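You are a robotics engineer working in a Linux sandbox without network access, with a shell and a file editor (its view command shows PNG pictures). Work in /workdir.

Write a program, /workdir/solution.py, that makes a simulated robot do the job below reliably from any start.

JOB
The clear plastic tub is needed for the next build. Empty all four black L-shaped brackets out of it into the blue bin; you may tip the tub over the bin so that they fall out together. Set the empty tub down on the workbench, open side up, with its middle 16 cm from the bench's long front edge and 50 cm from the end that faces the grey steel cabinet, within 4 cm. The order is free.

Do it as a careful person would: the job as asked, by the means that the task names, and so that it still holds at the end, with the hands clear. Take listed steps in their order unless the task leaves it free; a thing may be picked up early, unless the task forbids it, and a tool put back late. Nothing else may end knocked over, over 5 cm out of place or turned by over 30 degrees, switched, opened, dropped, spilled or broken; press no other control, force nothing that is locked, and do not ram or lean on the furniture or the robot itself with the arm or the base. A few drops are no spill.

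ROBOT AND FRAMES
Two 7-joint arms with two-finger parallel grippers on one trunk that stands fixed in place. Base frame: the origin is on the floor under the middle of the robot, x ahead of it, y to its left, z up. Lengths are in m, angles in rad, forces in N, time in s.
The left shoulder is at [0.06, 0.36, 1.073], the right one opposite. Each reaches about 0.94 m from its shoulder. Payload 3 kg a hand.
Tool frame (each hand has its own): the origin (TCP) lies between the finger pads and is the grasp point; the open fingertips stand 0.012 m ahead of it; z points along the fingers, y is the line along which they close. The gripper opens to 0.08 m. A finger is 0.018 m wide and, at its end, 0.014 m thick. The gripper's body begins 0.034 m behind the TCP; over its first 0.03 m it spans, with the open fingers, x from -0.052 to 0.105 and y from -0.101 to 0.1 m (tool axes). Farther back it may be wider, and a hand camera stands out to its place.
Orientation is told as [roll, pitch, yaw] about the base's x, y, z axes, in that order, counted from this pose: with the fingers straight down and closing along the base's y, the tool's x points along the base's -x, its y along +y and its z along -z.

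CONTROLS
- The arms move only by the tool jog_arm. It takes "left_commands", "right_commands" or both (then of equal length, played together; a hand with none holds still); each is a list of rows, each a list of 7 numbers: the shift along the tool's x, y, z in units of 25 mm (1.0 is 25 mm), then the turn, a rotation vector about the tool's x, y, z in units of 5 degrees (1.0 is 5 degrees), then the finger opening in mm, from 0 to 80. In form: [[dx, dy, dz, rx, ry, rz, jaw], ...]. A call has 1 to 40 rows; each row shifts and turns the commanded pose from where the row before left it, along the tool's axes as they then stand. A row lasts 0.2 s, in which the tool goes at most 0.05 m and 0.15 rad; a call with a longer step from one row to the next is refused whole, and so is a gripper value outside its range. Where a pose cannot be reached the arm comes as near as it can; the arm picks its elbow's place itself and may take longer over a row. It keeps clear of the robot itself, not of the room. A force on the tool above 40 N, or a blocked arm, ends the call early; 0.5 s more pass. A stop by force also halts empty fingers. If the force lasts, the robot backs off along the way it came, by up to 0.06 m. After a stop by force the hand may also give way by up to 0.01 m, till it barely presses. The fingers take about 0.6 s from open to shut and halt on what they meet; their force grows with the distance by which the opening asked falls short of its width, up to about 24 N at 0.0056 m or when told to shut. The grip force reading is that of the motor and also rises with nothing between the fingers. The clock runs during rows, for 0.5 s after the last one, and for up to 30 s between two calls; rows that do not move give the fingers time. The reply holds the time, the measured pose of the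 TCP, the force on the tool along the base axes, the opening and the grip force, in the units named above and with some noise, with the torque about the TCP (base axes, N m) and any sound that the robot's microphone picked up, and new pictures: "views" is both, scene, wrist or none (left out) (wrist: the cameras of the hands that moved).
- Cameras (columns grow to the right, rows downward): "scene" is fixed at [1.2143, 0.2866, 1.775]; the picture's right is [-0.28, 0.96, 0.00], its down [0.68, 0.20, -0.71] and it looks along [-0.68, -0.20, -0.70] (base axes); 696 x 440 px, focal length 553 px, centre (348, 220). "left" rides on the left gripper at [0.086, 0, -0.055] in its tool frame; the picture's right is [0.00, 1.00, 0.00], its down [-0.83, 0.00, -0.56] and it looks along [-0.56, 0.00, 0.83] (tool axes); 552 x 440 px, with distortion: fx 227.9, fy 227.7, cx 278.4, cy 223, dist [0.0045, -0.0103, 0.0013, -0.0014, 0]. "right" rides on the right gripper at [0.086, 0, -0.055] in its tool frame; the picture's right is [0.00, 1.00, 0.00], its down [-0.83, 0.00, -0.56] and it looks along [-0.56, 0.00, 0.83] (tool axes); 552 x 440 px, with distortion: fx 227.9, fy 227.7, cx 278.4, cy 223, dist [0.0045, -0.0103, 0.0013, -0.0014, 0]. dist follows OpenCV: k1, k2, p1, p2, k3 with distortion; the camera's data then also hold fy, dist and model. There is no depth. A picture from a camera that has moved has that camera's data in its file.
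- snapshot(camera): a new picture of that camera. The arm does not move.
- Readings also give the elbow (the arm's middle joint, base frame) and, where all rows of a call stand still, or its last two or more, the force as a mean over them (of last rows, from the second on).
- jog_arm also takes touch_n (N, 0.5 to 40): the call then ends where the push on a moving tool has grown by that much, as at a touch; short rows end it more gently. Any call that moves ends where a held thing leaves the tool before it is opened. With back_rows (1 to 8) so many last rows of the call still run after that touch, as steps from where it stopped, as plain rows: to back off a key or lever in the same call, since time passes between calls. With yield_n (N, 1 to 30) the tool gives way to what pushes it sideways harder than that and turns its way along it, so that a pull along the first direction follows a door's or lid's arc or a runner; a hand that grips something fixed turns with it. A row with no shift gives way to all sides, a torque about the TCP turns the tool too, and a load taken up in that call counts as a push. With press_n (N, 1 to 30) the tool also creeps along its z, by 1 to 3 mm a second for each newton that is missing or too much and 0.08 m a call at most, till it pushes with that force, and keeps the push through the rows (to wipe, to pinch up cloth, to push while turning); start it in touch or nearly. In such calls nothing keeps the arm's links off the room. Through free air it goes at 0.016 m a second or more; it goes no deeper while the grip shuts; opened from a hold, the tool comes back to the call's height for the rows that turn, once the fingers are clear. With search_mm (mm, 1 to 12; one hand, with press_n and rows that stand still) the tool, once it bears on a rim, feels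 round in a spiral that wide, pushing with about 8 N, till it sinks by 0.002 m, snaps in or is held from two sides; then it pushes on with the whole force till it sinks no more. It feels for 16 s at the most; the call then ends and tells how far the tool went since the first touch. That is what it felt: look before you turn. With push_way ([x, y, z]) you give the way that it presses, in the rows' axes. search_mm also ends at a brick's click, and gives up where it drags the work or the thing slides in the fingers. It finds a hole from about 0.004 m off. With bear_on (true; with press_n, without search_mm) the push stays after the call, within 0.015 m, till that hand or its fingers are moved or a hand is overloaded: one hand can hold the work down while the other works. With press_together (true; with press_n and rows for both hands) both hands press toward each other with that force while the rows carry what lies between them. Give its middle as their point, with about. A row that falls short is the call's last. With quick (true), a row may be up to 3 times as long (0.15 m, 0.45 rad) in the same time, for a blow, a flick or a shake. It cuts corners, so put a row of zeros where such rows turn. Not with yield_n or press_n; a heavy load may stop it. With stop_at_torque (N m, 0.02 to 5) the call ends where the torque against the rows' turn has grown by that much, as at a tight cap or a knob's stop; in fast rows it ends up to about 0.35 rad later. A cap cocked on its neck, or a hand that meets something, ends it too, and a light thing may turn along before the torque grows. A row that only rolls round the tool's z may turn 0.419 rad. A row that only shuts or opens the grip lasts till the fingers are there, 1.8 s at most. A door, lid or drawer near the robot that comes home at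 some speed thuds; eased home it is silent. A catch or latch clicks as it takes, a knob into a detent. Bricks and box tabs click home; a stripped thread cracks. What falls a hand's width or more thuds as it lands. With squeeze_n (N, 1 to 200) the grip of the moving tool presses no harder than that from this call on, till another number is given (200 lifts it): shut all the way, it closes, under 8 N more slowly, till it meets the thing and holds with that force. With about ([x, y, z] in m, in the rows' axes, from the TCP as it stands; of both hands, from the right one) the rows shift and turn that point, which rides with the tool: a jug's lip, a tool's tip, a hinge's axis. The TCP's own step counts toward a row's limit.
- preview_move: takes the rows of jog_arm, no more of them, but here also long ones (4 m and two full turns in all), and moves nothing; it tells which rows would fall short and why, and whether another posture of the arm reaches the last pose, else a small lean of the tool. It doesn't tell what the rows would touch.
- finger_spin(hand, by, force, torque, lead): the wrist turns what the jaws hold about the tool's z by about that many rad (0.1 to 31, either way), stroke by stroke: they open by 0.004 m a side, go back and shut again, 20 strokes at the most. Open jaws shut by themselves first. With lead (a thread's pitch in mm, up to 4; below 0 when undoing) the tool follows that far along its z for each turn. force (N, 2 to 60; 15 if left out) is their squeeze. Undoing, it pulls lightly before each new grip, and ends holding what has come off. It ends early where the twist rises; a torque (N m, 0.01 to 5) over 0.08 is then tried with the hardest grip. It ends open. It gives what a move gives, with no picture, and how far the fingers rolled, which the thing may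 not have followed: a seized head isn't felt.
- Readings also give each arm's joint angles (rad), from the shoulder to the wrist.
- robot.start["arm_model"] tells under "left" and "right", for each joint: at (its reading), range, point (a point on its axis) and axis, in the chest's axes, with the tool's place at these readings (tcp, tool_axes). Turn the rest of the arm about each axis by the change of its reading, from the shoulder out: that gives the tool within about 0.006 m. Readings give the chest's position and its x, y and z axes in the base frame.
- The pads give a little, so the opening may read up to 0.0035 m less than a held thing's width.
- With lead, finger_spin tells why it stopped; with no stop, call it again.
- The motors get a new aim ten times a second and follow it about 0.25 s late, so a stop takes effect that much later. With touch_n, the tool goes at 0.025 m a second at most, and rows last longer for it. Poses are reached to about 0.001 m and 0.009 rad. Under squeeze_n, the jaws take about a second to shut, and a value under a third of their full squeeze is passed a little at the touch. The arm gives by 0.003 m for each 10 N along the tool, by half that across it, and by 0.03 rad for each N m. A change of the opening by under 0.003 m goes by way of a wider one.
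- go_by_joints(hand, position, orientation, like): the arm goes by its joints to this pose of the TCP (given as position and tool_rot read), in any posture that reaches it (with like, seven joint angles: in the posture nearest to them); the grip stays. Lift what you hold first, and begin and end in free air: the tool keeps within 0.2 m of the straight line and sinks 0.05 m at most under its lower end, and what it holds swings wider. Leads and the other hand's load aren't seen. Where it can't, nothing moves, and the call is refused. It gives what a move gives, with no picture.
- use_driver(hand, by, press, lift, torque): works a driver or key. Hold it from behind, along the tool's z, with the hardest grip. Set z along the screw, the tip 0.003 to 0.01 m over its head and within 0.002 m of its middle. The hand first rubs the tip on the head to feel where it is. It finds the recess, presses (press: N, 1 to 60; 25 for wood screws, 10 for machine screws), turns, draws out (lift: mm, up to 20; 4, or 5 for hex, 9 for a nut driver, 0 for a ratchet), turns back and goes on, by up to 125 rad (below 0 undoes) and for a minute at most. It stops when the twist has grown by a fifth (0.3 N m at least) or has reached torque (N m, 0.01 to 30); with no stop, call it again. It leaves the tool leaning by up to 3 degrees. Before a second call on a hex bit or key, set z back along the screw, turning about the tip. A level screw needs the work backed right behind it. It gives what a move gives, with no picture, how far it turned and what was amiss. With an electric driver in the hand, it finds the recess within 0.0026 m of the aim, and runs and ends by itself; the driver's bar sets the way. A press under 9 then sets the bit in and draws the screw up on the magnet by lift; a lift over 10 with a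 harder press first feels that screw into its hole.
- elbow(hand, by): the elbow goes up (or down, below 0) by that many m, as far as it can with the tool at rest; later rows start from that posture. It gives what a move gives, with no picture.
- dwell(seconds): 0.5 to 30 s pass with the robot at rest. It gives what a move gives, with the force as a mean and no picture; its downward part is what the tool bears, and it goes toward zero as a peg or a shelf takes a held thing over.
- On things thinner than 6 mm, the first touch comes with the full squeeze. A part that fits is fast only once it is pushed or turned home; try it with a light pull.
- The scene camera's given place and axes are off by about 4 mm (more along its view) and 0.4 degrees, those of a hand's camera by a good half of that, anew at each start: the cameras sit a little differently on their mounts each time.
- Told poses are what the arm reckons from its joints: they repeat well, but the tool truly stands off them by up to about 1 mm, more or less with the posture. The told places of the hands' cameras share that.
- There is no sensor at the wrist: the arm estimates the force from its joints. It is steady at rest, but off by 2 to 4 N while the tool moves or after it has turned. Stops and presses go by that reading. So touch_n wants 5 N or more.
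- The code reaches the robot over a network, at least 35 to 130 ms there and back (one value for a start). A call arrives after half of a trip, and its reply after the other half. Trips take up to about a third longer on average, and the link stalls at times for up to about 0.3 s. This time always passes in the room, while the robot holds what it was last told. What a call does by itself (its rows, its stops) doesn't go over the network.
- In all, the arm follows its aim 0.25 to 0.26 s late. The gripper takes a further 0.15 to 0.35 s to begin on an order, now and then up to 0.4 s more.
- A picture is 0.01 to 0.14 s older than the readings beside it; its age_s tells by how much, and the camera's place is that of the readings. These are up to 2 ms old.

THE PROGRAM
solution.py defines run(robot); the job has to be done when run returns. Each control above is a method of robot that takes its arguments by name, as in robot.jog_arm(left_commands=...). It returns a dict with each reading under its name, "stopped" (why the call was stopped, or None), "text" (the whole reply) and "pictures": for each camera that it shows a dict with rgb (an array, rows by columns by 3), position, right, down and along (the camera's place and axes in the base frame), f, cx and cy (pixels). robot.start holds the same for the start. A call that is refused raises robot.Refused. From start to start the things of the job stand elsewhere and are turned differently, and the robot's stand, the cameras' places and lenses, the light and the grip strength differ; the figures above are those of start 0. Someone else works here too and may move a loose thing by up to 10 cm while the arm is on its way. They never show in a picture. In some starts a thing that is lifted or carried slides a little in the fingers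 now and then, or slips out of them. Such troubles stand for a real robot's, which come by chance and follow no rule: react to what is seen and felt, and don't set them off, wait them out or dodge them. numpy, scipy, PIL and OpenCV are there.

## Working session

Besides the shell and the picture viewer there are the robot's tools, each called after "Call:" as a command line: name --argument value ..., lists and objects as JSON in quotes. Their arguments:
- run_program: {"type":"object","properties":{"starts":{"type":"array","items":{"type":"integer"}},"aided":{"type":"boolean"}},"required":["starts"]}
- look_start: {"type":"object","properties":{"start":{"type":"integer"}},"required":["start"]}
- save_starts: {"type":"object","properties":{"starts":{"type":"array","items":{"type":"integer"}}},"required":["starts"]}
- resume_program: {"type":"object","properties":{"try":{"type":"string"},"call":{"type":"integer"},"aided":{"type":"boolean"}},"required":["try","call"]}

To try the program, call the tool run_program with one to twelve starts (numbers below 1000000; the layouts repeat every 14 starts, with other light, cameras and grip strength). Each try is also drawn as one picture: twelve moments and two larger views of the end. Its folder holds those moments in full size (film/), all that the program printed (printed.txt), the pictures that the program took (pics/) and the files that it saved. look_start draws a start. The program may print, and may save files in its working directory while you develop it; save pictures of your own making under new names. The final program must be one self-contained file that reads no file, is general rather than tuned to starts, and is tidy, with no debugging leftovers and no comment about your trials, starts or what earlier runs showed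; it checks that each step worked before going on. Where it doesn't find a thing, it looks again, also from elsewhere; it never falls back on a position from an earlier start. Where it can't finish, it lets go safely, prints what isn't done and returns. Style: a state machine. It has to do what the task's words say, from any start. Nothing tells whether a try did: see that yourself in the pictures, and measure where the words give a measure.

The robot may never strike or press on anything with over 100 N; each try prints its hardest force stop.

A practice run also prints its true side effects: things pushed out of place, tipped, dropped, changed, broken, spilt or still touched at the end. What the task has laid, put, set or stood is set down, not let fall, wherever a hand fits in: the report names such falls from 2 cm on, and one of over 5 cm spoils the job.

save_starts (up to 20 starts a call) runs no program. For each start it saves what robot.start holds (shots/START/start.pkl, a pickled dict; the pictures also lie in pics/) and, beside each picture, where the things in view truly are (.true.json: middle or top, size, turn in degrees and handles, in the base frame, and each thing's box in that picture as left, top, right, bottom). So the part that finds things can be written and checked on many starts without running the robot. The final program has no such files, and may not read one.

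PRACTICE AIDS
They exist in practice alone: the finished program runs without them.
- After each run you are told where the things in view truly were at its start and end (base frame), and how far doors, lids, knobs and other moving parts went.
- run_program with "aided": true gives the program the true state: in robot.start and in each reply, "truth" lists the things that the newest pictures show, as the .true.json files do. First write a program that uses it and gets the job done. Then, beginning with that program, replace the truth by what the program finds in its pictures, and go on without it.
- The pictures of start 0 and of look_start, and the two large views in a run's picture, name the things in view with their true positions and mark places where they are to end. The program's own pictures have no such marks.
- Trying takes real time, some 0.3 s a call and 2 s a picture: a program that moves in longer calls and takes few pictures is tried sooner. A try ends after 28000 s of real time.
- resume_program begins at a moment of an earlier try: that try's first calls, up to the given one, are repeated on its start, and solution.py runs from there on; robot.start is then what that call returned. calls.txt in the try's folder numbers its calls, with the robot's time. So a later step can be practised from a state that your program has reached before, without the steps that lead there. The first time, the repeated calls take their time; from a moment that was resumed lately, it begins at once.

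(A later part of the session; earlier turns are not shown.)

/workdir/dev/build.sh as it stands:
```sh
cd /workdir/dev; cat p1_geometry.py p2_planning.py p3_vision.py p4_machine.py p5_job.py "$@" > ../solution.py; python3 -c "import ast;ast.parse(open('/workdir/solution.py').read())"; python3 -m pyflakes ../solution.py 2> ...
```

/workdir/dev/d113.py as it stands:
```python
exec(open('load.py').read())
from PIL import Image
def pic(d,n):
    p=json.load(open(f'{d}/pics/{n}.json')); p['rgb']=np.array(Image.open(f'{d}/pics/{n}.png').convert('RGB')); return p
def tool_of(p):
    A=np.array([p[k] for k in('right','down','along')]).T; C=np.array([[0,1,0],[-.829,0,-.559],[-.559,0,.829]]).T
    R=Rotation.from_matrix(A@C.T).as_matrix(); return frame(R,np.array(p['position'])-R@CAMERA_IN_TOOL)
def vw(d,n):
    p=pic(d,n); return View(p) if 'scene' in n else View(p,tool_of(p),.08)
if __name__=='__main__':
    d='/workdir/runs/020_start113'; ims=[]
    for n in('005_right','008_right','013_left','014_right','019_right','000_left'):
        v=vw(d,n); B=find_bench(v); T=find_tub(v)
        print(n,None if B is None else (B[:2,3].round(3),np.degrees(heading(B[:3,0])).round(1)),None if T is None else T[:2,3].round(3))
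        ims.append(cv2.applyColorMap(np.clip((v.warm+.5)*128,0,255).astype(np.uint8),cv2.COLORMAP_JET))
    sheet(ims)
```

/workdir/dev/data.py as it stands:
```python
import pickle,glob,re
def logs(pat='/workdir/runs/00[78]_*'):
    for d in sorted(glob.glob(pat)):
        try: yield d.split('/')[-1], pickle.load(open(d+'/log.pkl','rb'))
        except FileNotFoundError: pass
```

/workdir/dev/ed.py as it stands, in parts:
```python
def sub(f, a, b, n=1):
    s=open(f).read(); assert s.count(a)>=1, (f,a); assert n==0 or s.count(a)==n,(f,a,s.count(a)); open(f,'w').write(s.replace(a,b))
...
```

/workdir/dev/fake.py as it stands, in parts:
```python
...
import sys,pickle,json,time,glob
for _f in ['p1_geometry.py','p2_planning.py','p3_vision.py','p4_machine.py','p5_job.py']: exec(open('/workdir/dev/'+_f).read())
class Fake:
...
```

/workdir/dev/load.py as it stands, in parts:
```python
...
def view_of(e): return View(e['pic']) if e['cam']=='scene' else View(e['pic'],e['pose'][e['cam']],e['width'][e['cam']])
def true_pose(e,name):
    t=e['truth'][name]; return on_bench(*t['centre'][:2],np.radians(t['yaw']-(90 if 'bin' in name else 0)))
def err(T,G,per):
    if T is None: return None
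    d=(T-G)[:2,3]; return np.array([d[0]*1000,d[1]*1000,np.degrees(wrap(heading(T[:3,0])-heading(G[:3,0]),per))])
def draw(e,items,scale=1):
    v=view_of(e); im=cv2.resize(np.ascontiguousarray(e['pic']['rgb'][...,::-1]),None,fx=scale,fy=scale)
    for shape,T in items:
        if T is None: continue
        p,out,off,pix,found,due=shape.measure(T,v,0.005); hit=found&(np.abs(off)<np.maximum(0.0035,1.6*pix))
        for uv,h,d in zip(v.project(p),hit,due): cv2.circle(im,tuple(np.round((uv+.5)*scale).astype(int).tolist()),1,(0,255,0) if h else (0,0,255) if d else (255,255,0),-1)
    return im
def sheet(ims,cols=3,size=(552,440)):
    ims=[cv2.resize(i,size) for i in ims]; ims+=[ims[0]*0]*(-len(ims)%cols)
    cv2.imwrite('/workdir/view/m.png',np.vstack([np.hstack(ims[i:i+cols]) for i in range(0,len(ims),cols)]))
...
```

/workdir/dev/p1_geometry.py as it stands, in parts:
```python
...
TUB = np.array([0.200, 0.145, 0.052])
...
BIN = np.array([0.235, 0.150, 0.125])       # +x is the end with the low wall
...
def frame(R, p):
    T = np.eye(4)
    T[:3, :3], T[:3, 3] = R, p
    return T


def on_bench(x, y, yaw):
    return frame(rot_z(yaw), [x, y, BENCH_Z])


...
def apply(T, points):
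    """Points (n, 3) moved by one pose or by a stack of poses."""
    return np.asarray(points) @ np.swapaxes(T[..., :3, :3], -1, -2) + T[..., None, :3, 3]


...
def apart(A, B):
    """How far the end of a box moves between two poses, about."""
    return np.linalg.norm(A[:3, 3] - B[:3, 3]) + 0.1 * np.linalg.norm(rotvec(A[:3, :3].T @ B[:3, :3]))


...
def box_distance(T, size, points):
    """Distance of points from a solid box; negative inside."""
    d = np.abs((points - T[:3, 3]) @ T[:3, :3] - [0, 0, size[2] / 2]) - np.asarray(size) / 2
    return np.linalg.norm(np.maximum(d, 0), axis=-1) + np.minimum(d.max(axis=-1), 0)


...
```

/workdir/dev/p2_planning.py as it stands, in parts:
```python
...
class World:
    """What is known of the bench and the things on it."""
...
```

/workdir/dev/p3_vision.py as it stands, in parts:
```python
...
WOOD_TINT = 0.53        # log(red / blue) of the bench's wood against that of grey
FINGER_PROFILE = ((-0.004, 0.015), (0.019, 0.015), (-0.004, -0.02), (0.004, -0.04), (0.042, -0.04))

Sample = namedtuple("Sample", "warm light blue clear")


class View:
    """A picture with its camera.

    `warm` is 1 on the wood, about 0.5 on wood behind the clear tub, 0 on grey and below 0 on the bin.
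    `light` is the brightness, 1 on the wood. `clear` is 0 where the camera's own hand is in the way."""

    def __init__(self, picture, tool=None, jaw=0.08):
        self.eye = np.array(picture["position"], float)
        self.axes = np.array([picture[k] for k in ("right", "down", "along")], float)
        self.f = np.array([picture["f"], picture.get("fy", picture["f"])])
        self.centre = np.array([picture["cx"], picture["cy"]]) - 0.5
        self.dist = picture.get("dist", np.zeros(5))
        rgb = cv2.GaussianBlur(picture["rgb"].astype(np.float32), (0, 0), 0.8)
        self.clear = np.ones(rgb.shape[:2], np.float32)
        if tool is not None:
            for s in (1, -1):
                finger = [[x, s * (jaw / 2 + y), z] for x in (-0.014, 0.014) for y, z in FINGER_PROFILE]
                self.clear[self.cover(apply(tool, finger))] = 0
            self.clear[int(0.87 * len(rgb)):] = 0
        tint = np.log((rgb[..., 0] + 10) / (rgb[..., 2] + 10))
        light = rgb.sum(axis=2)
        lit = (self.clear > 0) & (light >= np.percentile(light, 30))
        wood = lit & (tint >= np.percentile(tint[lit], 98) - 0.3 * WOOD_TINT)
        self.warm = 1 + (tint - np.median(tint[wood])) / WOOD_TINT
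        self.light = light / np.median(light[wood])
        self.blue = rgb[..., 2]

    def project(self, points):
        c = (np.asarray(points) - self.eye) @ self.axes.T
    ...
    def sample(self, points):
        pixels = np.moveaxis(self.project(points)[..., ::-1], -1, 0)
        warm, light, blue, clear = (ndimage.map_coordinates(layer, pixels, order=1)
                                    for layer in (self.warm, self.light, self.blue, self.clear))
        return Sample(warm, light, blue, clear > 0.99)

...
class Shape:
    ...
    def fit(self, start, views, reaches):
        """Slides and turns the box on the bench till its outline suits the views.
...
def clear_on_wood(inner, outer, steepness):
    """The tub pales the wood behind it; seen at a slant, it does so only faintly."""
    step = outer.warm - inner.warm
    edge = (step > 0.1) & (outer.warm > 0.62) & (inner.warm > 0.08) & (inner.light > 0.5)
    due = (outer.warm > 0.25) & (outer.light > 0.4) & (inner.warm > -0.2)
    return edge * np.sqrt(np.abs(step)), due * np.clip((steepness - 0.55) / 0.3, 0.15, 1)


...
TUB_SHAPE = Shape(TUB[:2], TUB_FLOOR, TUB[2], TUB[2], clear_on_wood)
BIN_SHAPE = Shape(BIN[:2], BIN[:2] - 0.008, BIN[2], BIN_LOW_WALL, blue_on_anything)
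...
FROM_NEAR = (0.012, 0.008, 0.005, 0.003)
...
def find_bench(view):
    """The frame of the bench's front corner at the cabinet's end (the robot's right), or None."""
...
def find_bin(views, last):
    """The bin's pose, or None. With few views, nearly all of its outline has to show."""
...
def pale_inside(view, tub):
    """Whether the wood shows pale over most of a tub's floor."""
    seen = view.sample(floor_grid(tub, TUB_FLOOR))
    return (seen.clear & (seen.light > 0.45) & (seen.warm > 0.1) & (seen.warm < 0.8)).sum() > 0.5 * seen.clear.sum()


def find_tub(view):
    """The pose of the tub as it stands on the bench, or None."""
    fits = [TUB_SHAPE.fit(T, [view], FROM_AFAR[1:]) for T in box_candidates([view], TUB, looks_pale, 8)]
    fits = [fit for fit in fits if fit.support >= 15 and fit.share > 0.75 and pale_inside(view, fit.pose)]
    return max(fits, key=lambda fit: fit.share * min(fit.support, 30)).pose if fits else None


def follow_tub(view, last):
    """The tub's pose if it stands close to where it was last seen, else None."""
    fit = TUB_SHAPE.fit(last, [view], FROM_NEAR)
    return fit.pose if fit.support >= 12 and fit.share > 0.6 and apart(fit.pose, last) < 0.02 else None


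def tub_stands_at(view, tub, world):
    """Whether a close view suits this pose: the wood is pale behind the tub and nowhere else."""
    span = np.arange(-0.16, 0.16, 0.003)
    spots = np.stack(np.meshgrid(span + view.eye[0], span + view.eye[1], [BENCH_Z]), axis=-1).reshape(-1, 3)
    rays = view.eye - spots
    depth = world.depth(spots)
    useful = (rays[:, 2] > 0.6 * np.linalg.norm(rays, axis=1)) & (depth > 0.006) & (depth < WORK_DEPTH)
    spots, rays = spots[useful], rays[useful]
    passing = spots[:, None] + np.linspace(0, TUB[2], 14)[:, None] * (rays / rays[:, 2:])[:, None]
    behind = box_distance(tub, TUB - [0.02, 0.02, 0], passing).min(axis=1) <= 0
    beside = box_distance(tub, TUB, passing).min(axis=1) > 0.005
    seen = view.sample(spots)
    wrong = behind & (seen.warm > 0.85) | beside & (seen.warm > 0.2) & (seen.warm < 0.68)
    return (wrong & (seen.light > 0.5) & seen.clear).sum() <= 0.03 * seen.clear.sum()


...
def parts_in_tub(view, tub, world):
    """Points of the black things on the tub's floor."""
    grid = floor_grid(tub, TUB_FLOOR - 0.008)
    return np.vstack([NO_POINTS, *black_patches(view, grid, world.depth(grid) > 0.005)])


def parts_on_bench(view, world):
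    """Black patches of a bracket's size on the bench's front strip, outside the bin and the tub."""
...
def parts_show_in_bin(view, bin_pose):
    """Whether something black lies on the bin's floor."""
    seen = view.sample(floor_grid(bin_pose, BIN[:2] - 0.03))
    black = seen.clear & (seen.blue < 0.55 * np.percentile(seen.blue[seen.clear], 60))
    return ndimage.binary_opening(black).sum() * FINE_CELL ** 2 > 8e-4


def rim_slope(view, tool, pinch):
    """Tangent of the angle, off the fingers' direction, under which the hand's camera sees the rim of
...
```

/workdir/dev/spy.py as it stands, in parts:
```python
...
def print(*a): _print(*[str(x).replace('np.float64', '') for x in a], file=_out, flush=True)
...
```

```bash
cd /workdir/dev; nproc; ls -la ../runs/*/log.pkl | awk '{print $5/1e6, $9}' | tail -32 | tr '\n' ';'; cat > evx.py <<'E'
"""usage: evx.py 'glob,glob' level...   level 0 = as logged, else wood blue of the first far view is raised to it"""
exec(open('load.py').read())
import collections,glob,multiprocessing as mp
def wood_blue(a):
    a=a.astype(float); t=np.log((a[...,0]+10)/(a[...,2]+10)); l=a.sum(2); lit=l>=np.percentile(l,30)
    return np.median(a[lit&(t>np.percentile(t[lit],98)-0.15)][:,2])
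def burnt(e,gain):
    if gain==1: return e
    return {**e,'pic':{**e['pic'],'rgb':np.clip(e['pic']['rgb']*gain+.5,0,255).astype(np.uint8)}}
def gains(name,level):
    from PIL import Image
    return {c:(level/wood_blue(np.array(Image.open(f'{name}/pics/000_{c}.png').convert('RGB'))) if level else 1) for c in('left','right','scene')}
def one(job):
    name,level=job; log=pickle.load(open(name+'/log.pkl','rb')); G=gains(name,level); out=[]; rng=np.random.default_rng(1)
    w=World(); w.bench=bench=[e['est']['bench'] for e in log if e['est']['bench'] is not None][0]
    def say(k,r,i,x=''): out.append((k,r,name[-11:],i,x))
    V=lambda e:view_of(burnt(e,G[e['cam']]))
    poured=False
    for i,e in enumerate(log[:60]):
        if e['tag']=='pour': poured=True
        if e['cam']=='scene': continue
        own=e['cam']==e['side']; v=V(e)
        if e['tag']=='find_bench':
            T=find_bench(v); say('bench','miss' if T is None else 'ok' if np.abs(err(T,bench,7)*[1,1,10]).max()<9 else 'WRONG',i)
        if own and e['holds'] and e['tag'] in('take','carry'):
            a,b=rim_slope(view_of(e),e['pose'][e['cam']],e['pinch']),rim_slope(v,e['pose'][e['cam']],e['pinch'])
            say('rim','miss' if b is None else 'ok' if a is None or abs(a-b)<.015 else 'WRONG',i)
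        if 'parts bin' not in e['truth'] or 'clear parts tub' not in e['truth']: continue
        tub,bn=true_pose(e,'clear parts tub'),true_pose(e,'parts bin'); w.bin,w.tub=bn,tub
        if not own and e['tag'] in('reach','pour') and 'parts bin' in e['fresh']:
            f=BIN_SHAPE.fit(bn,[v],FROM_NEAR); say('watch','miss' if f.share<=.45 else 'ok' if apart(f.pose,bn)<.02 else 'WRONG',i)
        if not own and e['tag']=='pour' and 'clear parts tub' in e['fresh']:
            w.tub=on_bench(0,0,0); say('strays_far','WRONG' if len(parts_on_bench(v,w))>len(parts_on_bench(view_of(e),w)) else 'ok',i); w.tub=tub
        if e['holds'] or not own: continue
        d=float(np.linalg.norm(v.eye[:2]-tub[:2,3]))
        if e['tag']=='inspect' and np.linalg.norm(v.eye[:2]-bn[:2,3])<.2 and d>.15: say('inbin','ok' if parts_show_in_bin(v,bn) else 'miss',i)
        if e['tag'] in('survey','inspect'):
            T=find_tub(v); r='miss' if T is None else 'ok' if np.abs(err(T,tub,np.pi)).max()<10 else 'WRONG'
            say('tub',r if r!='miss' or d<.25 else 'far',i,round(d,2))
            say('strays','WRONG' if parts_on_bench(v,w) else 'ok',i)
        if e['tag']=='survey' and i+1<len(log) and log[i+1]['cam']!=e['cam']:
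            T=find_bin([v,V(log[i+1])],None); say('bin','miss' if T is None else 'ok' if np.abs(err(T,bn,2*np.pi)).max()<10 else 'WRONG',i)
        if 'clear parts tub' not in e['fresh'] or e['truth']['clear parts tub'].get('tilt',0)>3: continue
        if e['tag']=='take':
            say('stands','ok' if tub_stands_at(v,tub,w) else 'miss',i)
            for _ in range(4):
                a=rng.uniform(0,7); M=frame(tub[:3,:3],tub[:3,3]+rng.uniform(.04,.1)*np.array([np.cos(a),np.sin(a),0]))
                say('moved','miss' if tub_stands_at(v,M,w) else 'ok',i)
        if e['tag'] in('reach','put_down') or e['tag']=='inspect' and d<.15:
            T=follow_tub(v,frame(tub[:3,:3],tub[:3,3]+[.004,-.003,0])); say('follow','miss' if T is None else 'ok' if np.abs(err(T,tub,np.pi)).max()<6 else 'WRONG',i)
        if e['tag'] in('put_down','survey','inspect') and d<.25:
            say('load','ok' if (len(parts_in_tub(v,tub,w))>0)==(len(parts_in_tub(view_of(e),tub,w))>0) else 'WRONG',i)
    return out
if __name__=='__main__':
    dirs=[d for a in sys.argv[1].split(',') for d in sorted(glob.glob('/workdir/runs/'+a)) if glob.glob(d+'/log.pkl')]
    for level in map(int,sys.argv[2:]):
        with mp.Pool(2) as p: R=sum(p.map(one,[(d,level) for d in dirs],1),[])
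        pickle.dump(R,open(f'/tmp/evx{level}.pkl','wb'))
        C=collections.defaultdict(collections.Counter)
        for k,r,*_ in R: C[k][r]+=1
        print(level,' | '.join(k+' '+'/'.join(f'{c[r]}{r[0] if r!="ok" else ""}' for r in('ok','miss','WRONG') if c[r] or r=='ok') for k,c in sorted(C.items())),flush=True)
E
export OMP_NUM_THREADS=1 OPENBLAS_NUM_THREADS=1; time python3 evx.py '011_*,013_*' 0 150 170 187
```

```text
2
15.3577 ../runs/011_start29/log.pkl;10.9717 ../runs/011_start30/log.pkl;10.9699 ../runs/011_start31/log.pkl;15.5502 ../runs/011_start32/log.pkl;10.9717 ../runs/011_start33/log.pkl;8.04461 ../runs/011_start34/log.pkl;20.4802 ../runs/011_start35/log.pkl;18.2864 ../runs/011_start36/log.pkl;13.1634 ../runs/012_start22/log.pkl;13.16 ../runs/012_start27/log.pkl;13.1633 ../runs/012_start30/log.pkl;111.899 ../runs/013_start24/log.pkl;21.2104 ../runs/013_start29/log.pkl;15.36 ../runs/013_start32/log.pkl;15.3603 ../runs/013_start36/log.pkl;15.3631 ../runs/013_start37/log.pkl;15.3576 ../runs/013_start38/log.pkl;18.2871 ../runs/013_start39/log.pkl;22.6746 ../runs/013_start40/log.pkl;15.3579 ../runs/013_start41/log.pkl;53.3885 ../runs/013_start42/log.pkl;15.3572 ../runs/013_start43/log.pkl;15.3615 ../runs/013_start44/log.pkl;37.3028 ../runs/014_start41/log.pkl;60.7093 ../runs/014_start43/log.pkl;30.7193 ../runs/015_start41/log.pkl;40.2244 ../runs/015_start46/log.pkl;65.0946 ../runs/016_start46/log.pkl;30.7201 ../runs/017_start46/log.pkl;33.8308 ../runs/018_start45/log.pkl;45.5365 ../runs/018_start47/log.pkl;24.3225 ../runs/018_start48/log.pkl;0 bench 24 | bin 39/2m | follow 147/1W | inbin 22 | load 126 | moved 544/4m | rim 69 | stands 136/1m | strays 85 | strays_far 37 | tub 84 | watch 67
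150 bench 24 | bin 34/7m | follow 145/2m/1W | inbin 22 | load 126 | moved 544/4m | rim 69 | stands 106/31m | strays 85 | strays_far 37 | tub 80/3m/1W | watch 66/1m
170 bench 23/1W | bin 28/13m | follow 143/4m/1W | inbin 22 | load 126 | moved 544/4m | rim 68/1m | stands 81/56m | strays 85 | strays_far 37 | tub 56/20m/6W | watch 66/1m
187 bench 18/5m/1W | bin 23/17m/1W | follow 135/12m/1W | inbin 22 | load 126 | moved 541/7m | rim 63/6m | stands 64/73m | strays 85 | strays_far 37 | tub 40/35m/7W | watch 65/2m
real	4m6.054s
user	6m43.709s
sys	0m18.054s
```

```bash
cd /workdir/dev; cat > st1.py <<'E'
exec(open('load.py').read())
import collections
R=collections.defaultdict(list)
for name,log in list(logs('/workdir/runs/011_*'))+list(logs('/workdir/runs/013_*')):
    bench=[e['est']['bench'] for e in log if e['est']['bench'] is not None][0]
    for i,e in enumerate(log[:40]):
        if e['cam']!=e['side'] or e['holds'] or 'clear parts tub' not in e['fresh'] or 'parts bin' not in e['truth']: continue
        v=view_of(e); tub,bn=true_pose(e,'clear parts tub'),true_pose(e,'parts bin')
        rgb=cv2.GaussianBlur(e['pic']['rgb'].astype(np.float32),(0,0),1.5); L=np.log(rgb+10)
        g=apply(bench,np.stack(np.meshgrid(np.arange(.02,.28,.005),np.arange(.05,1.4,.005),[0]),-1).reshape(-1,3)); rays=v.eye-g
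        g=g[rays[:,2]>.6*np.linalg.norm(rays,axis=1)]; rays=v.eye-g
        ps=g[:,None]+np.linspace(0,.13,14)[:,None]*(rays/rays[:,2:])[:,None]
        dt=box_distance(tub,TUB,ps).min(1); db=box_distance(bn,BIN,ps).min(1)
        s=v.sample(g); px=np.round(v.project(g)).astype(int).clip(0,[551,439]); c=L[px[:,1],px[:,0]]; un=rgb[px[:,1],px[:,0],0]<248
        m=s.clear&(dt>.01)&(db>.01)&(s.light>.5)&un; b=s.clear&(dt<-.005)&(db>.01)&(s.light>.6)&un
        if m.sum()<60 or b.sum()<60: continue
        k='near' if e['tag']=='take' else 'far'
        w=np.median(c[m],0); R[k+' wood r-b,g-b'].append(w[:2]-w[2]); R[k+' tub-wood'].append(np.median(c[b],0)-w)
        R[k+' wood spread rgb'].append(c[m].std(0)); R[k+' wood spread tint'].append((c[m][:,:2]-c[m][:,2:]).std(0))
        R[k+' slope r,g on b (wood)'].append([np.polyfit(c[m][:,2],c[m][:,j],1)[0] for j in(0,1)])
        grey=(np.abs(v.warm)<.25)&(v.light>.35)&(v.clear>0)
        if grey.sum()>3000: q=np.median(L[grey],0); R[k+' wood-grey tint'].append((w[:2]-w[2])-(q[:2]-q[2]))
for k,a in sorted(R.items()): print(k,len(a),*np.percentile(a,[5,50,95],axis=0).round(3))
E
python3 st1.py
```

```text
far slope r,g on b (wood) 196 [0.566 0.718] [0.733 0.865] [0.913 0.981]
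far tub-wood 196 [-0.196 -0.136  0.04 ] [-0.109 -0.043  0.14 ] [-0.038  0.03   0.22 ]
far wood r-b,g-b 196 [0.417 0.241] [0.542 0.326] [0.705 0.42 ]
far wood spread rgb 196 [0.046 0.054 0.066] [0.075 0.083 0.096] [0.128 0.139 0.145]
far wood spread tint 196 [0.03  0.018] [0.036 0.023] [0.044 0.028]
far wood-grey tint 196 [0.49  0.296] [0.526 0.319] [0.551 0.336]
near slope r,g on b (wood) 115 [0.585 0.729] [0.727 0.891] [0.914 0.98 ]
near tub-wood 115 [-0.254 -0.173  0.075] [-0.122 -0.018  0.213] [0.127 0.235 0.458]
near wood r-b,g-b 115 [0.418 0.249] [0.544 0.327] [0.685 0.406]
near wood spread rgb 115 [0.042 0.049 0.057] [0.069 0.082 0.093] [0.156 0.169 0.178]
near wood spread tint 115 [0.022 0.01 ] [0.035 0.019] [0.044 0.025]
near wood-grey tint 114 [0.437 0.277] [0.505 0.312] [0.563 0.335]
```

```bash
cd /workdir/dev; cat ed.py; python3 - <<'E'
exec(open('ed.py').read())
s=open('p3_vision.py').read()
s=s.replace('''        tint = np.log((rgb[..., 0] + 10) / (rgb[..., 2] + 10))
        light = rgb.sum(axis=2)
        lit = (self.clear > 0) & (light >= np.percentile(light, 30))
''','''        light = rgb.sum(axis=2)
        lit = (self.clear > 0) & (light >= np.percentile(light, 30))
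        tint = tint_of(rgb)
''')
s=s.replace('''class View:
''','''def tint_of(rgb):
    """log(red / blue) of each pixel; told from the green where the red is overexposed."""
    red, green = (np.log((rgb[..., k] + 10) / (rgb[..., 2] + 10)) for k in (0, 1))
    sound = (rgb[..., 0] < FULL) & (rgb[..., 0] > 80)
    by_green = RED_PER_GREEN * green + np.median((red - RED_PER_GREEN * green)[sound])
    return np.where(rgb[..., 0] < FULL, red, np.maximum(red, by_green))


class View:
''')
s=s.replace('''FINGER_PROFILE =''','''RED_PER_GREEN = 1.65    # the same against its log(green / blue)
FULL = 248              # from this level on, a colour may be cut off
FINGER_PROFILE =''',1)
open('p3_vision.py','w').write(s)
E
python3 d113.py; export OMP_NUM_THREADS=1 OPENBLAS_NUM_THREADS=1; time python3 evx.py '011_*,013_*' 0 150 170 187
```

```text
def sub(f, a, b, n=1):
    s=open(f).read(); assert s.count(a)>=1, (f,a); assert n==0 or s.count(a)==n,(f,a,s.count(a)); open(f,'w').write(s.replace(a,b))
def between(f,a,b,new):
    s=open(f).read(); i=s.index(a); j=s.index(b,i); open(f,'w').write(s[:i]+new+s[j:])
005_right (array([ 0.6  , -0.773]), np.float64(-0.1)) None
008_right (array([ 0.599, -0.772]), np.float64(-0.2)) None
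013_left (array([0.593, 0.086]), np.float64(-0.1)) [0.763 0.314]
014_right (array([ 0.59 , -0.772]), np.float64(-0.4)) [1.156 0.858]
019_right None None
000_left None [0.763 0.309]
0 bench 24 | bin 39/2m | follow 147/1W | inbin 22 | load 126 | moved 544/4m | rim 69 | stands 136/1m | strays 85 | strays_far 37 | tub 84 | watch 67
150 bench 24 | bin 39/2m | follow 147/1W | inbin 22 | load 126 | moved 542/6m | rim 69 | stands 136/1m | strays 85 | strays_far 37 | tub 84 | watch 67
170 bench 24 | bin 35/6m | follow 146/1m/1W | inbin 22 | load 126 | moved 542/6m | rim 68/1m | stands 127/10m | strays 85 | strays_far 37 | tub 81/3m | watch 66/1m
187 bench 24 | bin 31/10m | follow 144/3m/1W | inbin 22 | load 126 | moved 539/9m | rim 63/6m | stands 96/41m | strays 85 | strays_far 37 | tub 75/8m/1W | watch 66/1m
real	4m9.961s
user	6m59.232s
sys	0m18.585s
```

View /workdir/view/m.png

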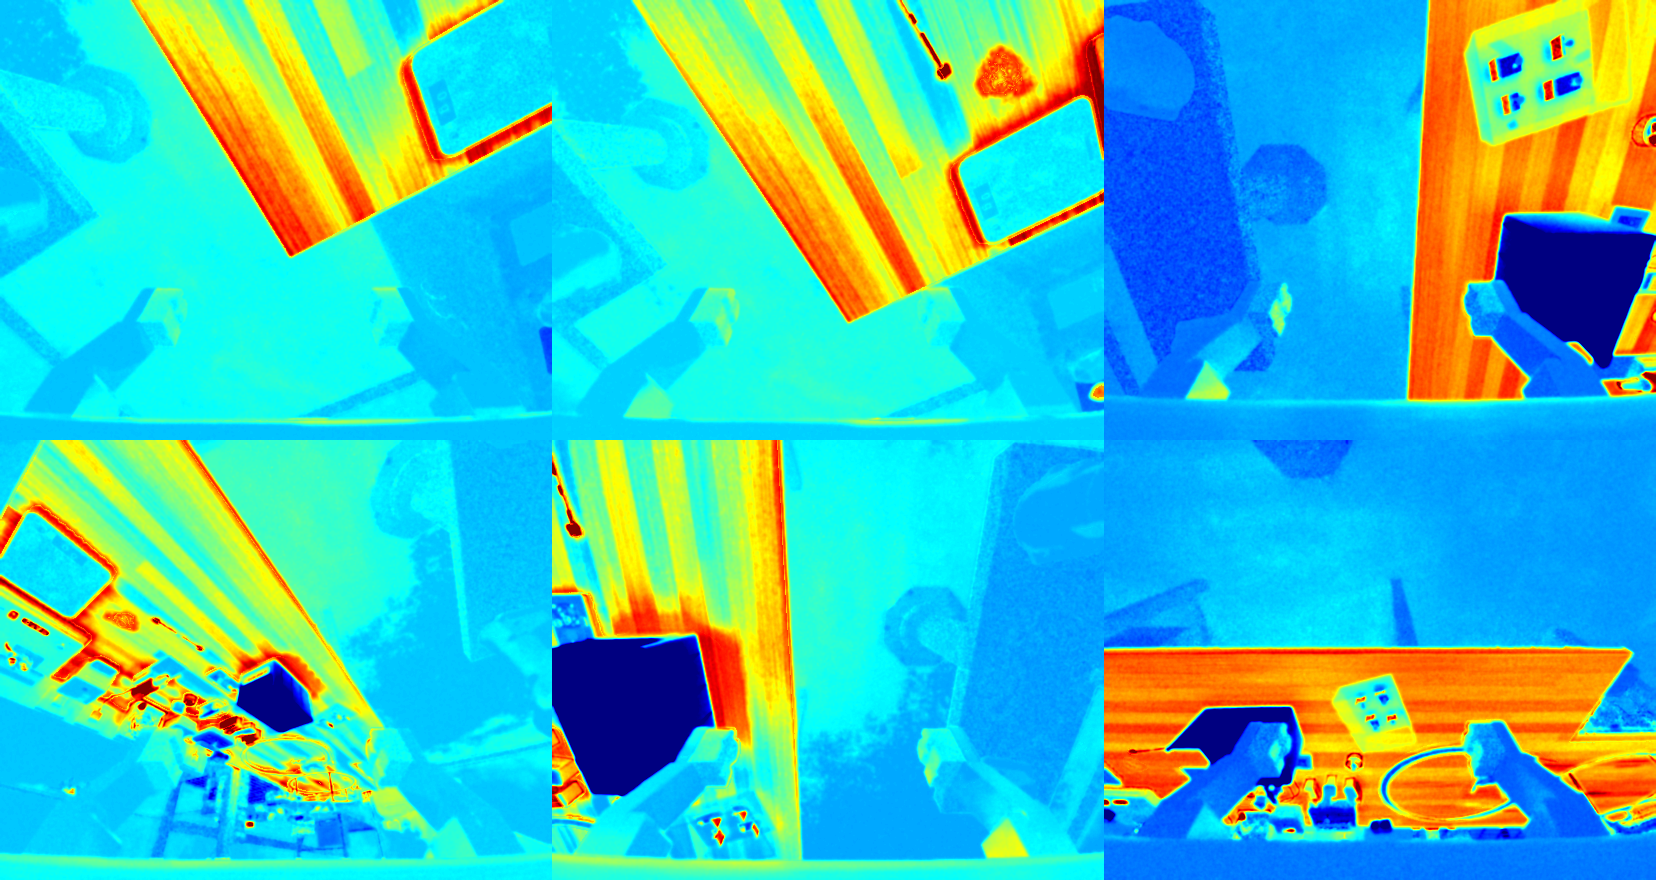

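```bash
cd /workdir/dev; python3 - <<'E'
exec(open('ed.py').read())
f='p3_vision.py'
sub(f,'"warm light blue clear"','"warm light blue clear burnt"')
sub(f,'''        self.blue = rgb[..., 2]
''','''        self.blue = rgb[..., 2]
        self.burnt = (rgb[..., 1] >= FULL).astype(np.float32)
''')
sub(f,'''        warm, light, blue, clear = (ndimage.map_coordinates(layer, pixels, order=1)
                                    for layer in (self.warm, self.light, self.blue, self.clear))
        return Sample(warm, light, blue, clear > 0.99)''','''        warm, light, blue, clear, burnt = (ndimage.map_coordinates(layer, pixels, order=1) for layer in
                                           (self.warm, self.light, self.blue, self.clear, self.burnt))
        return Sample(warm, light, blue, clear > 0.99, burnt > 0.5)''')
sub(f,'''`clear` is 0 where the camera's own hand is in the way."""''','''`clear` is 0 where the camera's own hand is in the way.
    `burnt` is 1 where the picture is so overexposed that bare wood may read as pale."""''')
sub(f,"beside & (seen.warm > 0.2) & (seen.warm < 0.68)","beside & (seen.warm > 0.2) & (seen.warm < 0.68) & ~seen.burnt")
E
sh build.sh spy.py
```

```text
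1375 ../solution.py
```

Call:
run_program --starts '[113,610,557]' --aided true

```text
start 113: the program ran to its end; ended at 152 s after 82 calls; force stops 0; side effects: none; picture: runs/027_start113/film.png
truly, at the start (base frame, m): short camera bracket middle [0.733, 0.275, 0.917], turned 19.0 degrees; parts bin middle [0.829, -0.018, 0.962], turned 2.0 degrees; long camera bracket middle [0.809, 0.301, 0.917], turned 19.0 degrees; tiny camera bracket middle [0.792, 0.35, 0.917], turned 19.0 degrees; medium camera bracket middle [0.716, 0.325, 0.917], turned 19.0 degrees; clear parts tub middle [0.763, 0.312, 0.926], turned 19.0 degrees; workbench front strip top [0.74, 0.07, 0.9], turned -90.0 degrees
truly, at the end (base frame, m): short camera bracket middle [0.881, -0.109, 0.917], turned 6.0 degrees; parts bin middle [0.829, -0.018, 0.962], turned 2.0 degrees; long camera bracket middle [0.785, 0.046, 0.934], turned 138.0 degrees; tiny camera bracket middle [0.833, -0.094, 0.913], turned 11.0 degrees; medium camera bracket middle [0.833, 0.061, 0.913], turned 79.0 degrees; clear parts tub middle [0.761, -0.274, 0.926], turned 0.0 degrees; workbench front strip top [0.74, 0.07, 0.9], turned -90.0 degrees
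truly, parts that move: bench scale tare button slides from 0 (shut) to 2 (open) mm: -0 at the start, -0 to -0 on the way, -0 at the end; shrink sleeve slides from -12 (shut) to 76 (open) mm: -0 at the start, -0 to -0 on the way, -0 at the end

start 610: the program ran to its end; ended at 116 s after 63 calls; force stops 0; side effects: none; picture: runs/027_start610/film.png
truly, at the start (base frame, m): short camera bracket middle [0.719, 0.304, 0.917], turned -148.0 degrees; parts bin middle [0.696, -0.007, 0.962], turned 119.0 degrees; long camera bracket middle [0.651, 0.262, 0.917], turned -148.0 degrees; tiny camera bracket middle [0.678, 0.218, 0.917], turned -148.0 degrees; medium camera bracket middle [0.746, 0.26, 0.917], turned -148.0 degrees; clear parts tub middle [0.698, 0.262, 0.926], turned -148.0 degrees; workbench front strip top [0.69, 0.07, 0.9], turned -90.0 degrees
truly, at the end (base frame, m): short camera bracket middle [0.696, -0.033, 0.913], turned 83.0 degrees; parts bin middle [0.696, -0.007, 0.962], turned 119.0 degrees; long camera bracket middle [0.781, 0.003, 0.917], turned -62.0 degrees; tiny camera bracket middle [0.755, 0.082, 0.916], turned 122.0 degrees; medium camera bracket middle [0.75, -0.001, 0.919], turned -45.0 degrees; clear parts tub middle [0.702, -0.272, 0.926], turned -105.0 degrees; workbench front strip top [0.69, 0.07, 0.9], turned -90.0 degrees
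truly, parts that move: bench scale tare button slides from 0 (shut) to 2 (open) mm: -0 at the start, -0 to -0 on the way, -0 at the end; shrink sleeve slides from -12 (shut) to 76 (open) mm: -0 at the start, -0 to -0 on the way, -0 at the end; hot air switch turns from 0 (shut) to 24 (open) degrees: -0 at the start, -0 to -0 on the way, -0 at the end

start 557: the program ran to its end; ended at 113 s after 63 calls; force stops 0; side effects: none; picture: runs/027_start557/film.png
truly, at the start (base frame, m): short camera bracket middle [0.619, 0.169, 0.917], turned 15.0 degrees; parts bin middle [0.658, -0.03, 0.962], turned 111.0 degrees; long camera bracket middle [0.696, 0.189, 0.917], turned 15.0 degrees; tiny camera bracket middle [0.683, 0.239, 0.917], turned 15.0 degrees; medium camera bracket middle [0.605, 0.219, 0.917], turned 15.0 degrees; clear parts tub middle [0.651, 0.203, 0.926], turned 15.0 degrees; workbench front strip top [0.64, 0.07, 0.9], turned -90.0 degrees
truly, at the end (base frame, m): short camera bracket middle [0.674, -0.062, 0.919], turned 17.0 degrees; parts bin middle [0.658, -0.03, 0.962], turned 111.0 degrees; long camera bracket middle [0.688, -0.027, 0.919], turned 23.0 degrees; tiny camera bracket middle [0.634, -0.065, 0.913], turned 175.0 degrees; medium camera bracket middle [0.62, -0.004, 0.917], turned -151.0 degrees; clear parts tub middle [0.658, -0.273, 0.926], turned 150.0 degrees; workbench front strip top [0.64, 0.07, 0.9], turned -90.0 degrees
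truly, parts that move: bench scale tare button slides from 0 (shut) to 2 (open) mm: -0 at the start, -0 to -0 on the way, -0 at the end; near jig screw turns from 0 (shut) to 612 (open) degrees: 0 at the start, 0 to 0 on the way, 0 at the end; shrink sleeve slides from -12 (shut) to 76 (open) mm: -0 at the start, -0 to -0 on the way, -0 at the end
```

```bash
cd /workdir/dev; cat ../runs/027_start113/notes.txt; grep -h "Trouble\|END" ../runs/027_start{610,557}/notes.txt; python3 - <<'E'
exec(open('load.py').read())
log=pickle.load(open('/workdir/runs/027_start113/log.pkl','rb'))
es=[e for e in log if e['cam']=='right' and e['side']=='right']
print([e['tag'] for e in es])
ims=[];w=[]
for e in es[1:]:
    ims.append(e['pic']['rgb'][...,::-1]); v=view_of(e); w.append(cv2.applyColorMap(np.clip((v.warm+.5)*128,0,255).astype(np.uint8),cv2.COLORMAP_JET))
k=[i for i,e in enumerate(es[1:])][-8:]
ims=[ims[i] for i in k]; w=[w[i] for i in k]
sheet(ims[:4]+w[:4]+ims[4:]+w[4:],4,(414,330))
E
```

```text
find_bench r t 8.6 cpu 0.2 loaded  goal [ 0. -2.]
survey l t 20.5 cpu 1.1 loaded  tub [2. 3.] -0 bin [2. 4.] -0
reach l t 26.2 cpu 0.9 loaded  tub [-3.  1.] -0 bin [2. 4.] -0
  held take 32.9 0.0027 0.929 off(tool,mm) [-2.  0.  1.] tilt 0 exp 0
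take l t 35.1 cpu 0.1 loaded  bin [2. 4.] -0 [-0.096 -0.     0.029] 0.0027
  held carry 35.1 0.0027 1.114 off(tool,mm) [-1. -0.  2.] tilt 2 exp 0
  slide 0.0 0.4320000000000003
  held carry 41.8 0.0027 1.114 off(tool,mm) [-1. -1.  2.] tilt 1 exp 0
  slide 0.6 0.4320000000000003
carry l t 41.8 cpu 0.2 loaded  bin [2. 4.] -0
  held pour 45.9 0.0027 1.222 off(tool,mm) [-2. -1.  3.] tilt 64 exp 63
  held pour 57.5 0.0027 1.114 off(tool,mm) [-2. -2.  3.] tilt 1 exp 0
pour l t 57.5 cpu 0.4   bin [2. 4.] -0
put_down l t 73.8 cpu 0.3   tub [-3. -2.] 0 bin [2. 4.] -0
reach r t 84.0 cpu 0.1   tub [ 1. -1.] -1 bin [2. 4.] -0
  held take 90.8 0.0027 0.929 off(tool,mm) [-0. -1.  1.] tilt 0 exp 0
take r t 93.2 cpu 0.1   bin [2. 4.] -0 [-0.096  0.     0.029] 0.0027
put_down r t 106.3 cpu 0.1   tub [0. 2.] -0 bin [2. 4.] -0
inspect r t 111.9 cpu 0.1   tub [0. 2.] -0 bin [2. 4.] -0
survey l t 130.3 cpu 3.1   tub [2. 4.] -0 bin [2. 1.] -0
inspect r t 145.6 cpu 1.1   tub [0. 1.] -0 bin [2. 1.] -0
finish r t 152.1 cpu 0.0   tub [0. 1.] -0 bin [2. 1.] -0
Done: the brackets are in the bin and the empty tub stands at its place.
END True troubles 0 t 152.1
END True troubles 0 t 116.2
END True troubles 0 t 113.4
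['find_bench', 'reach', 'take', 'take', 'take', 'put_down', 'inspect', 'inspect', 'survey', 'survey', 'inspect', 'inspect']
```

View /workdir/view/m.png

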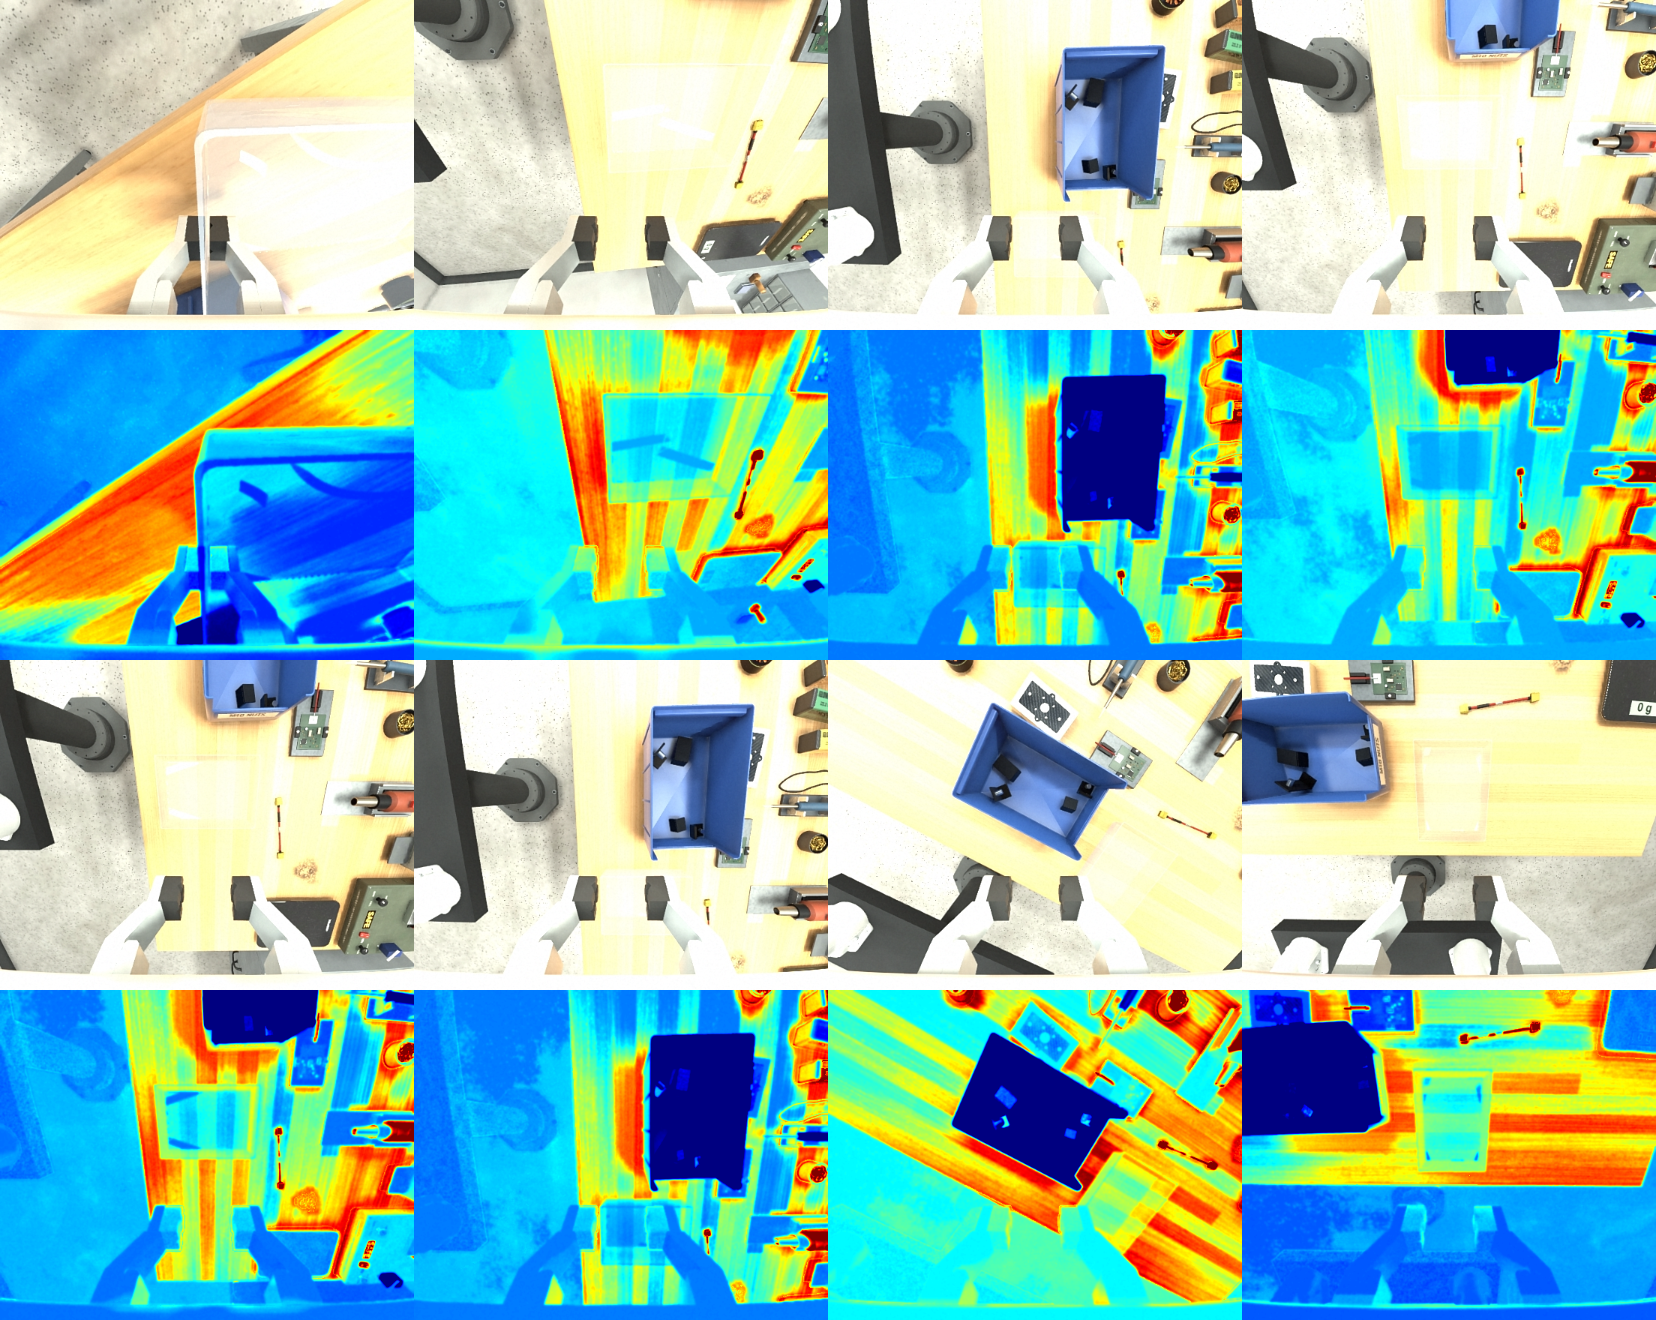

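```bash
cd /workdir/dev; export OMP_NUM_THREADS=1 OPENBLAS_NUM_THREADS=1; python3 evx.py '011_*,013_*' 205;  python3 evx.py '027_*' 0; python3 - <<'E'
exec(open('ed.py').read())
f='p3_vision.py'
sub(f,'''    edge = (step > 0.1) & (outer.warm > 0.62) & (inner.warm > 0.08) & (inner.light > 0.5)
''','''    likely = (outer.warm > 0.62) & (inner.warm > 0.08) | outer.burnt & (inner.warm > -0.2)
    edge = (step > 0.1) & likely & (inner.light > 0.5)
''')
E
python3 evx.py '011_*,013_*' 187 205; python3 evx.py '027_*' 0
```

```text
205 bench 23/1m | bin 29/12m | follow 134/13m/1W | inbin 22 | load 126 | moved 459/89m | rim 50/19m | stands 135/2m | strays 85 | strays_far 37 | tub 51/29m/4W | watch 66/1m
0 bench 3 | bin 5/1m | follow 15/1m | inbin 4 | load 16 | moved 45/3m | rim 12 | stands 12 | strays 14 | strays_far 6 | tub 9/4m | watch 9
187 bench 24 | bin 31/10m | follow 146/1m/1W | inbin 22 | load 126 | moved 512/36m | rim 63/6m | stands 136/1m | strays 85 | strays_far 37 | tub 77/5m/2W | watch 66/1m
205 bench 23/1m | bin 29/12m | follow 144/3m/1W | inbin 22 | load 126 | moved 459/89m | rim 50/19m | stands 135/2m | strays 85 | strays_far 37 | tub 56/18m/10W | watch 66/1m
0 bench 3 | bin 5/1m | follow 15/1W | inbin 4 | load 16 | moved 45/3m | rim 12 | stands 12 | strays 14 | strays_far 6 | tub 10/3m | watch 9
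```

```bash
cd /workdir/dev; export OMP_NUM_THREADS=1 OPENBLAS_NUM_THREADS=1; cat > dbg.py <<'E'
exec(open('evx.py').read().split("if __name__")[0])
ims=[]
for level in map(int,sys.argv[3:]):
  for k,r,n,i,x in pickle.load(open(f'/tmp/evx{level}.pkl','rb')):
    if k==sys.argv[1] and r==sys.argv[2]:
        name=glob.glob(f'/workdir/runs/*{n}')[0]; log=pickle.load(open(name+'/log.pkl','rb')); e=burnt(log[i],gains(name,level)[log[i]['cam']]); v=view_of(e); G=true_pose(e,'clear parts tub')
        T=find_tub(v) if k=='tub' else follow_tub(v,frame(G[:3,:3],G[:3,3]+[.004,-.003,0]))
        g=TUB_SHAPE.fit(G,[v],FROM_NEAR); f=T is not None and TUB_SHAPE.fit(T,[v],FROM_NEAR)
        print(level,n,i,e['tag'],x,None if T is None else (err(T,G,np.pi).round(),round(f.support),round(f.share,2),np.round(np.linalg.norm(v.eye[:2]-T[:2,3]),2)),'true',round(g.support),round(g.share,2),pale_inside(v,G))
        ims.append(draw(e,[(TUB_SHAPE,G if T is None else T)]))
sheet(ims[:12],4,(414,330))
E
python3 dbg.py follow WRONG 0; python3 dbg.py tub miss 0 205;  python3 dbg.py tub WRONG 187 205
```

```text
0 27_start113 19 inspect  (array([-1., -8., -0.]), 22, np.float64(0.82), np.float64(0.05)) true 22 0.8 True
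0 27_start113 18 inspect 0.25 None true 7 0.71 True
0 27_start113 19 inspect 0.04 None true 22 0.8 True
0 27_start113 20 survey 0.04 None true 22 0.56 True
205 011_start25 1 survey 0.01 None true 31 0.98 False
205 011_start27 1 survey 0.13 None true 22 0.97 True
205 011_start27 14 inspect 0.04 None true 20 1.0 False
205 011_start28 14 inspect 0.04 None true 27 0.9 True
205 011_start29 7 survey 0.05 None true 25 0.73 True
205 011_start30 1 survey 0.07 None true 22 0.69 True
205 011_start32 20 inspect 0.04 None true 36 1.0 False
205 011_start34 10 inspect 0.04 None true 28 0.67 True
205 011_start35 11 survey 0.07 None true 22 0.74 True
205 011_start36 1 survey 0.07 None true 33 0.99 False
205 011_start36 12 survey 0.04 None true 26 0.86 False
205 013_start29 27 inspect 0.04 None true 33 0.88 True
205 013_start32 19 inspect 0.04 None true 41 1.0 False
205 013_start36 1 survey 0.07 None true 27 0.91 False
205 013_start39 1 survey 0.01 None true 31 0.97 False
205 013_start39 15 survey 0.09 None true 26 0.75 True
205 013_start40 26 survey 0.04 None true 22 0.56 True
205 013_start44 1 survey 0.06 None true 25 0.75 True
187 013_start32 19 inspect 0.04 (array([-25.,  29.,  89.]), 28, np.float64(0.82), np.float64(0.07)) true 44 1.0 True
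187 013_start39 15 survey 0.09 (array([325., 306.,   2.]), 18, np.float64(0.74), np.float64(0.39)) true 25 0.75 True
205 011_start26 1 survey 0.1 (array([116., -82.,  52.]), 22, np.float64(0.79), np.float64(0.07)) true 27 0.72 True
205 011_start26 14 inspect 0.04 (array([14.,  3.,  0.]), 35, np.float64(0.8), np.float64(0.03)) true 34 0.86 True
205 011_start31 1 survey 0.08 (array([371.,  12.,   1.]), 16, np.float64(0.98), np.float64(0.36)) true 32 1.0 False
205 011_start33 1 survey 0.08 (array([18., -3.,  0.]), 22, np.float64(0.97), np.float64(0.07)) true 22 0.98 True
205 011_start34 1 survey 0.12 (array([-18.,   2.,  -1.]), 36, np.float64(0.94), np.float64(0.12)) true 23 0.84 True
205 013_start24 1 survey 0.16 (array([ -19., -104.,   52.]), 18, np.float64(0.75), np.float64(0.11)) true 19 0.97 True
205 013_start37 18 inspect 0.25 (array([-11.,  -1.,  -0.]), 22, np.float64(0.96), np.float64(0.26)) true 24 0.98 True
205 013_start38 1 survey 0.16 (array([  25., -123.,  -38.]), 22, np.float64(0.82), np.float64(0.06)) true 8 1.0 False
205 013_start40 29 inspect 0.04 (array([ -9.,  25., -90.]), 31, np.float64(0.79), np.float64(0.06)) true 31 0.8 True
205 013_start43 18 inspect 0.26 (array([-11.,   1.,   0.]), 23, np.float64(0.97), np.float64(0.26)) true 23 0.97 True
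```

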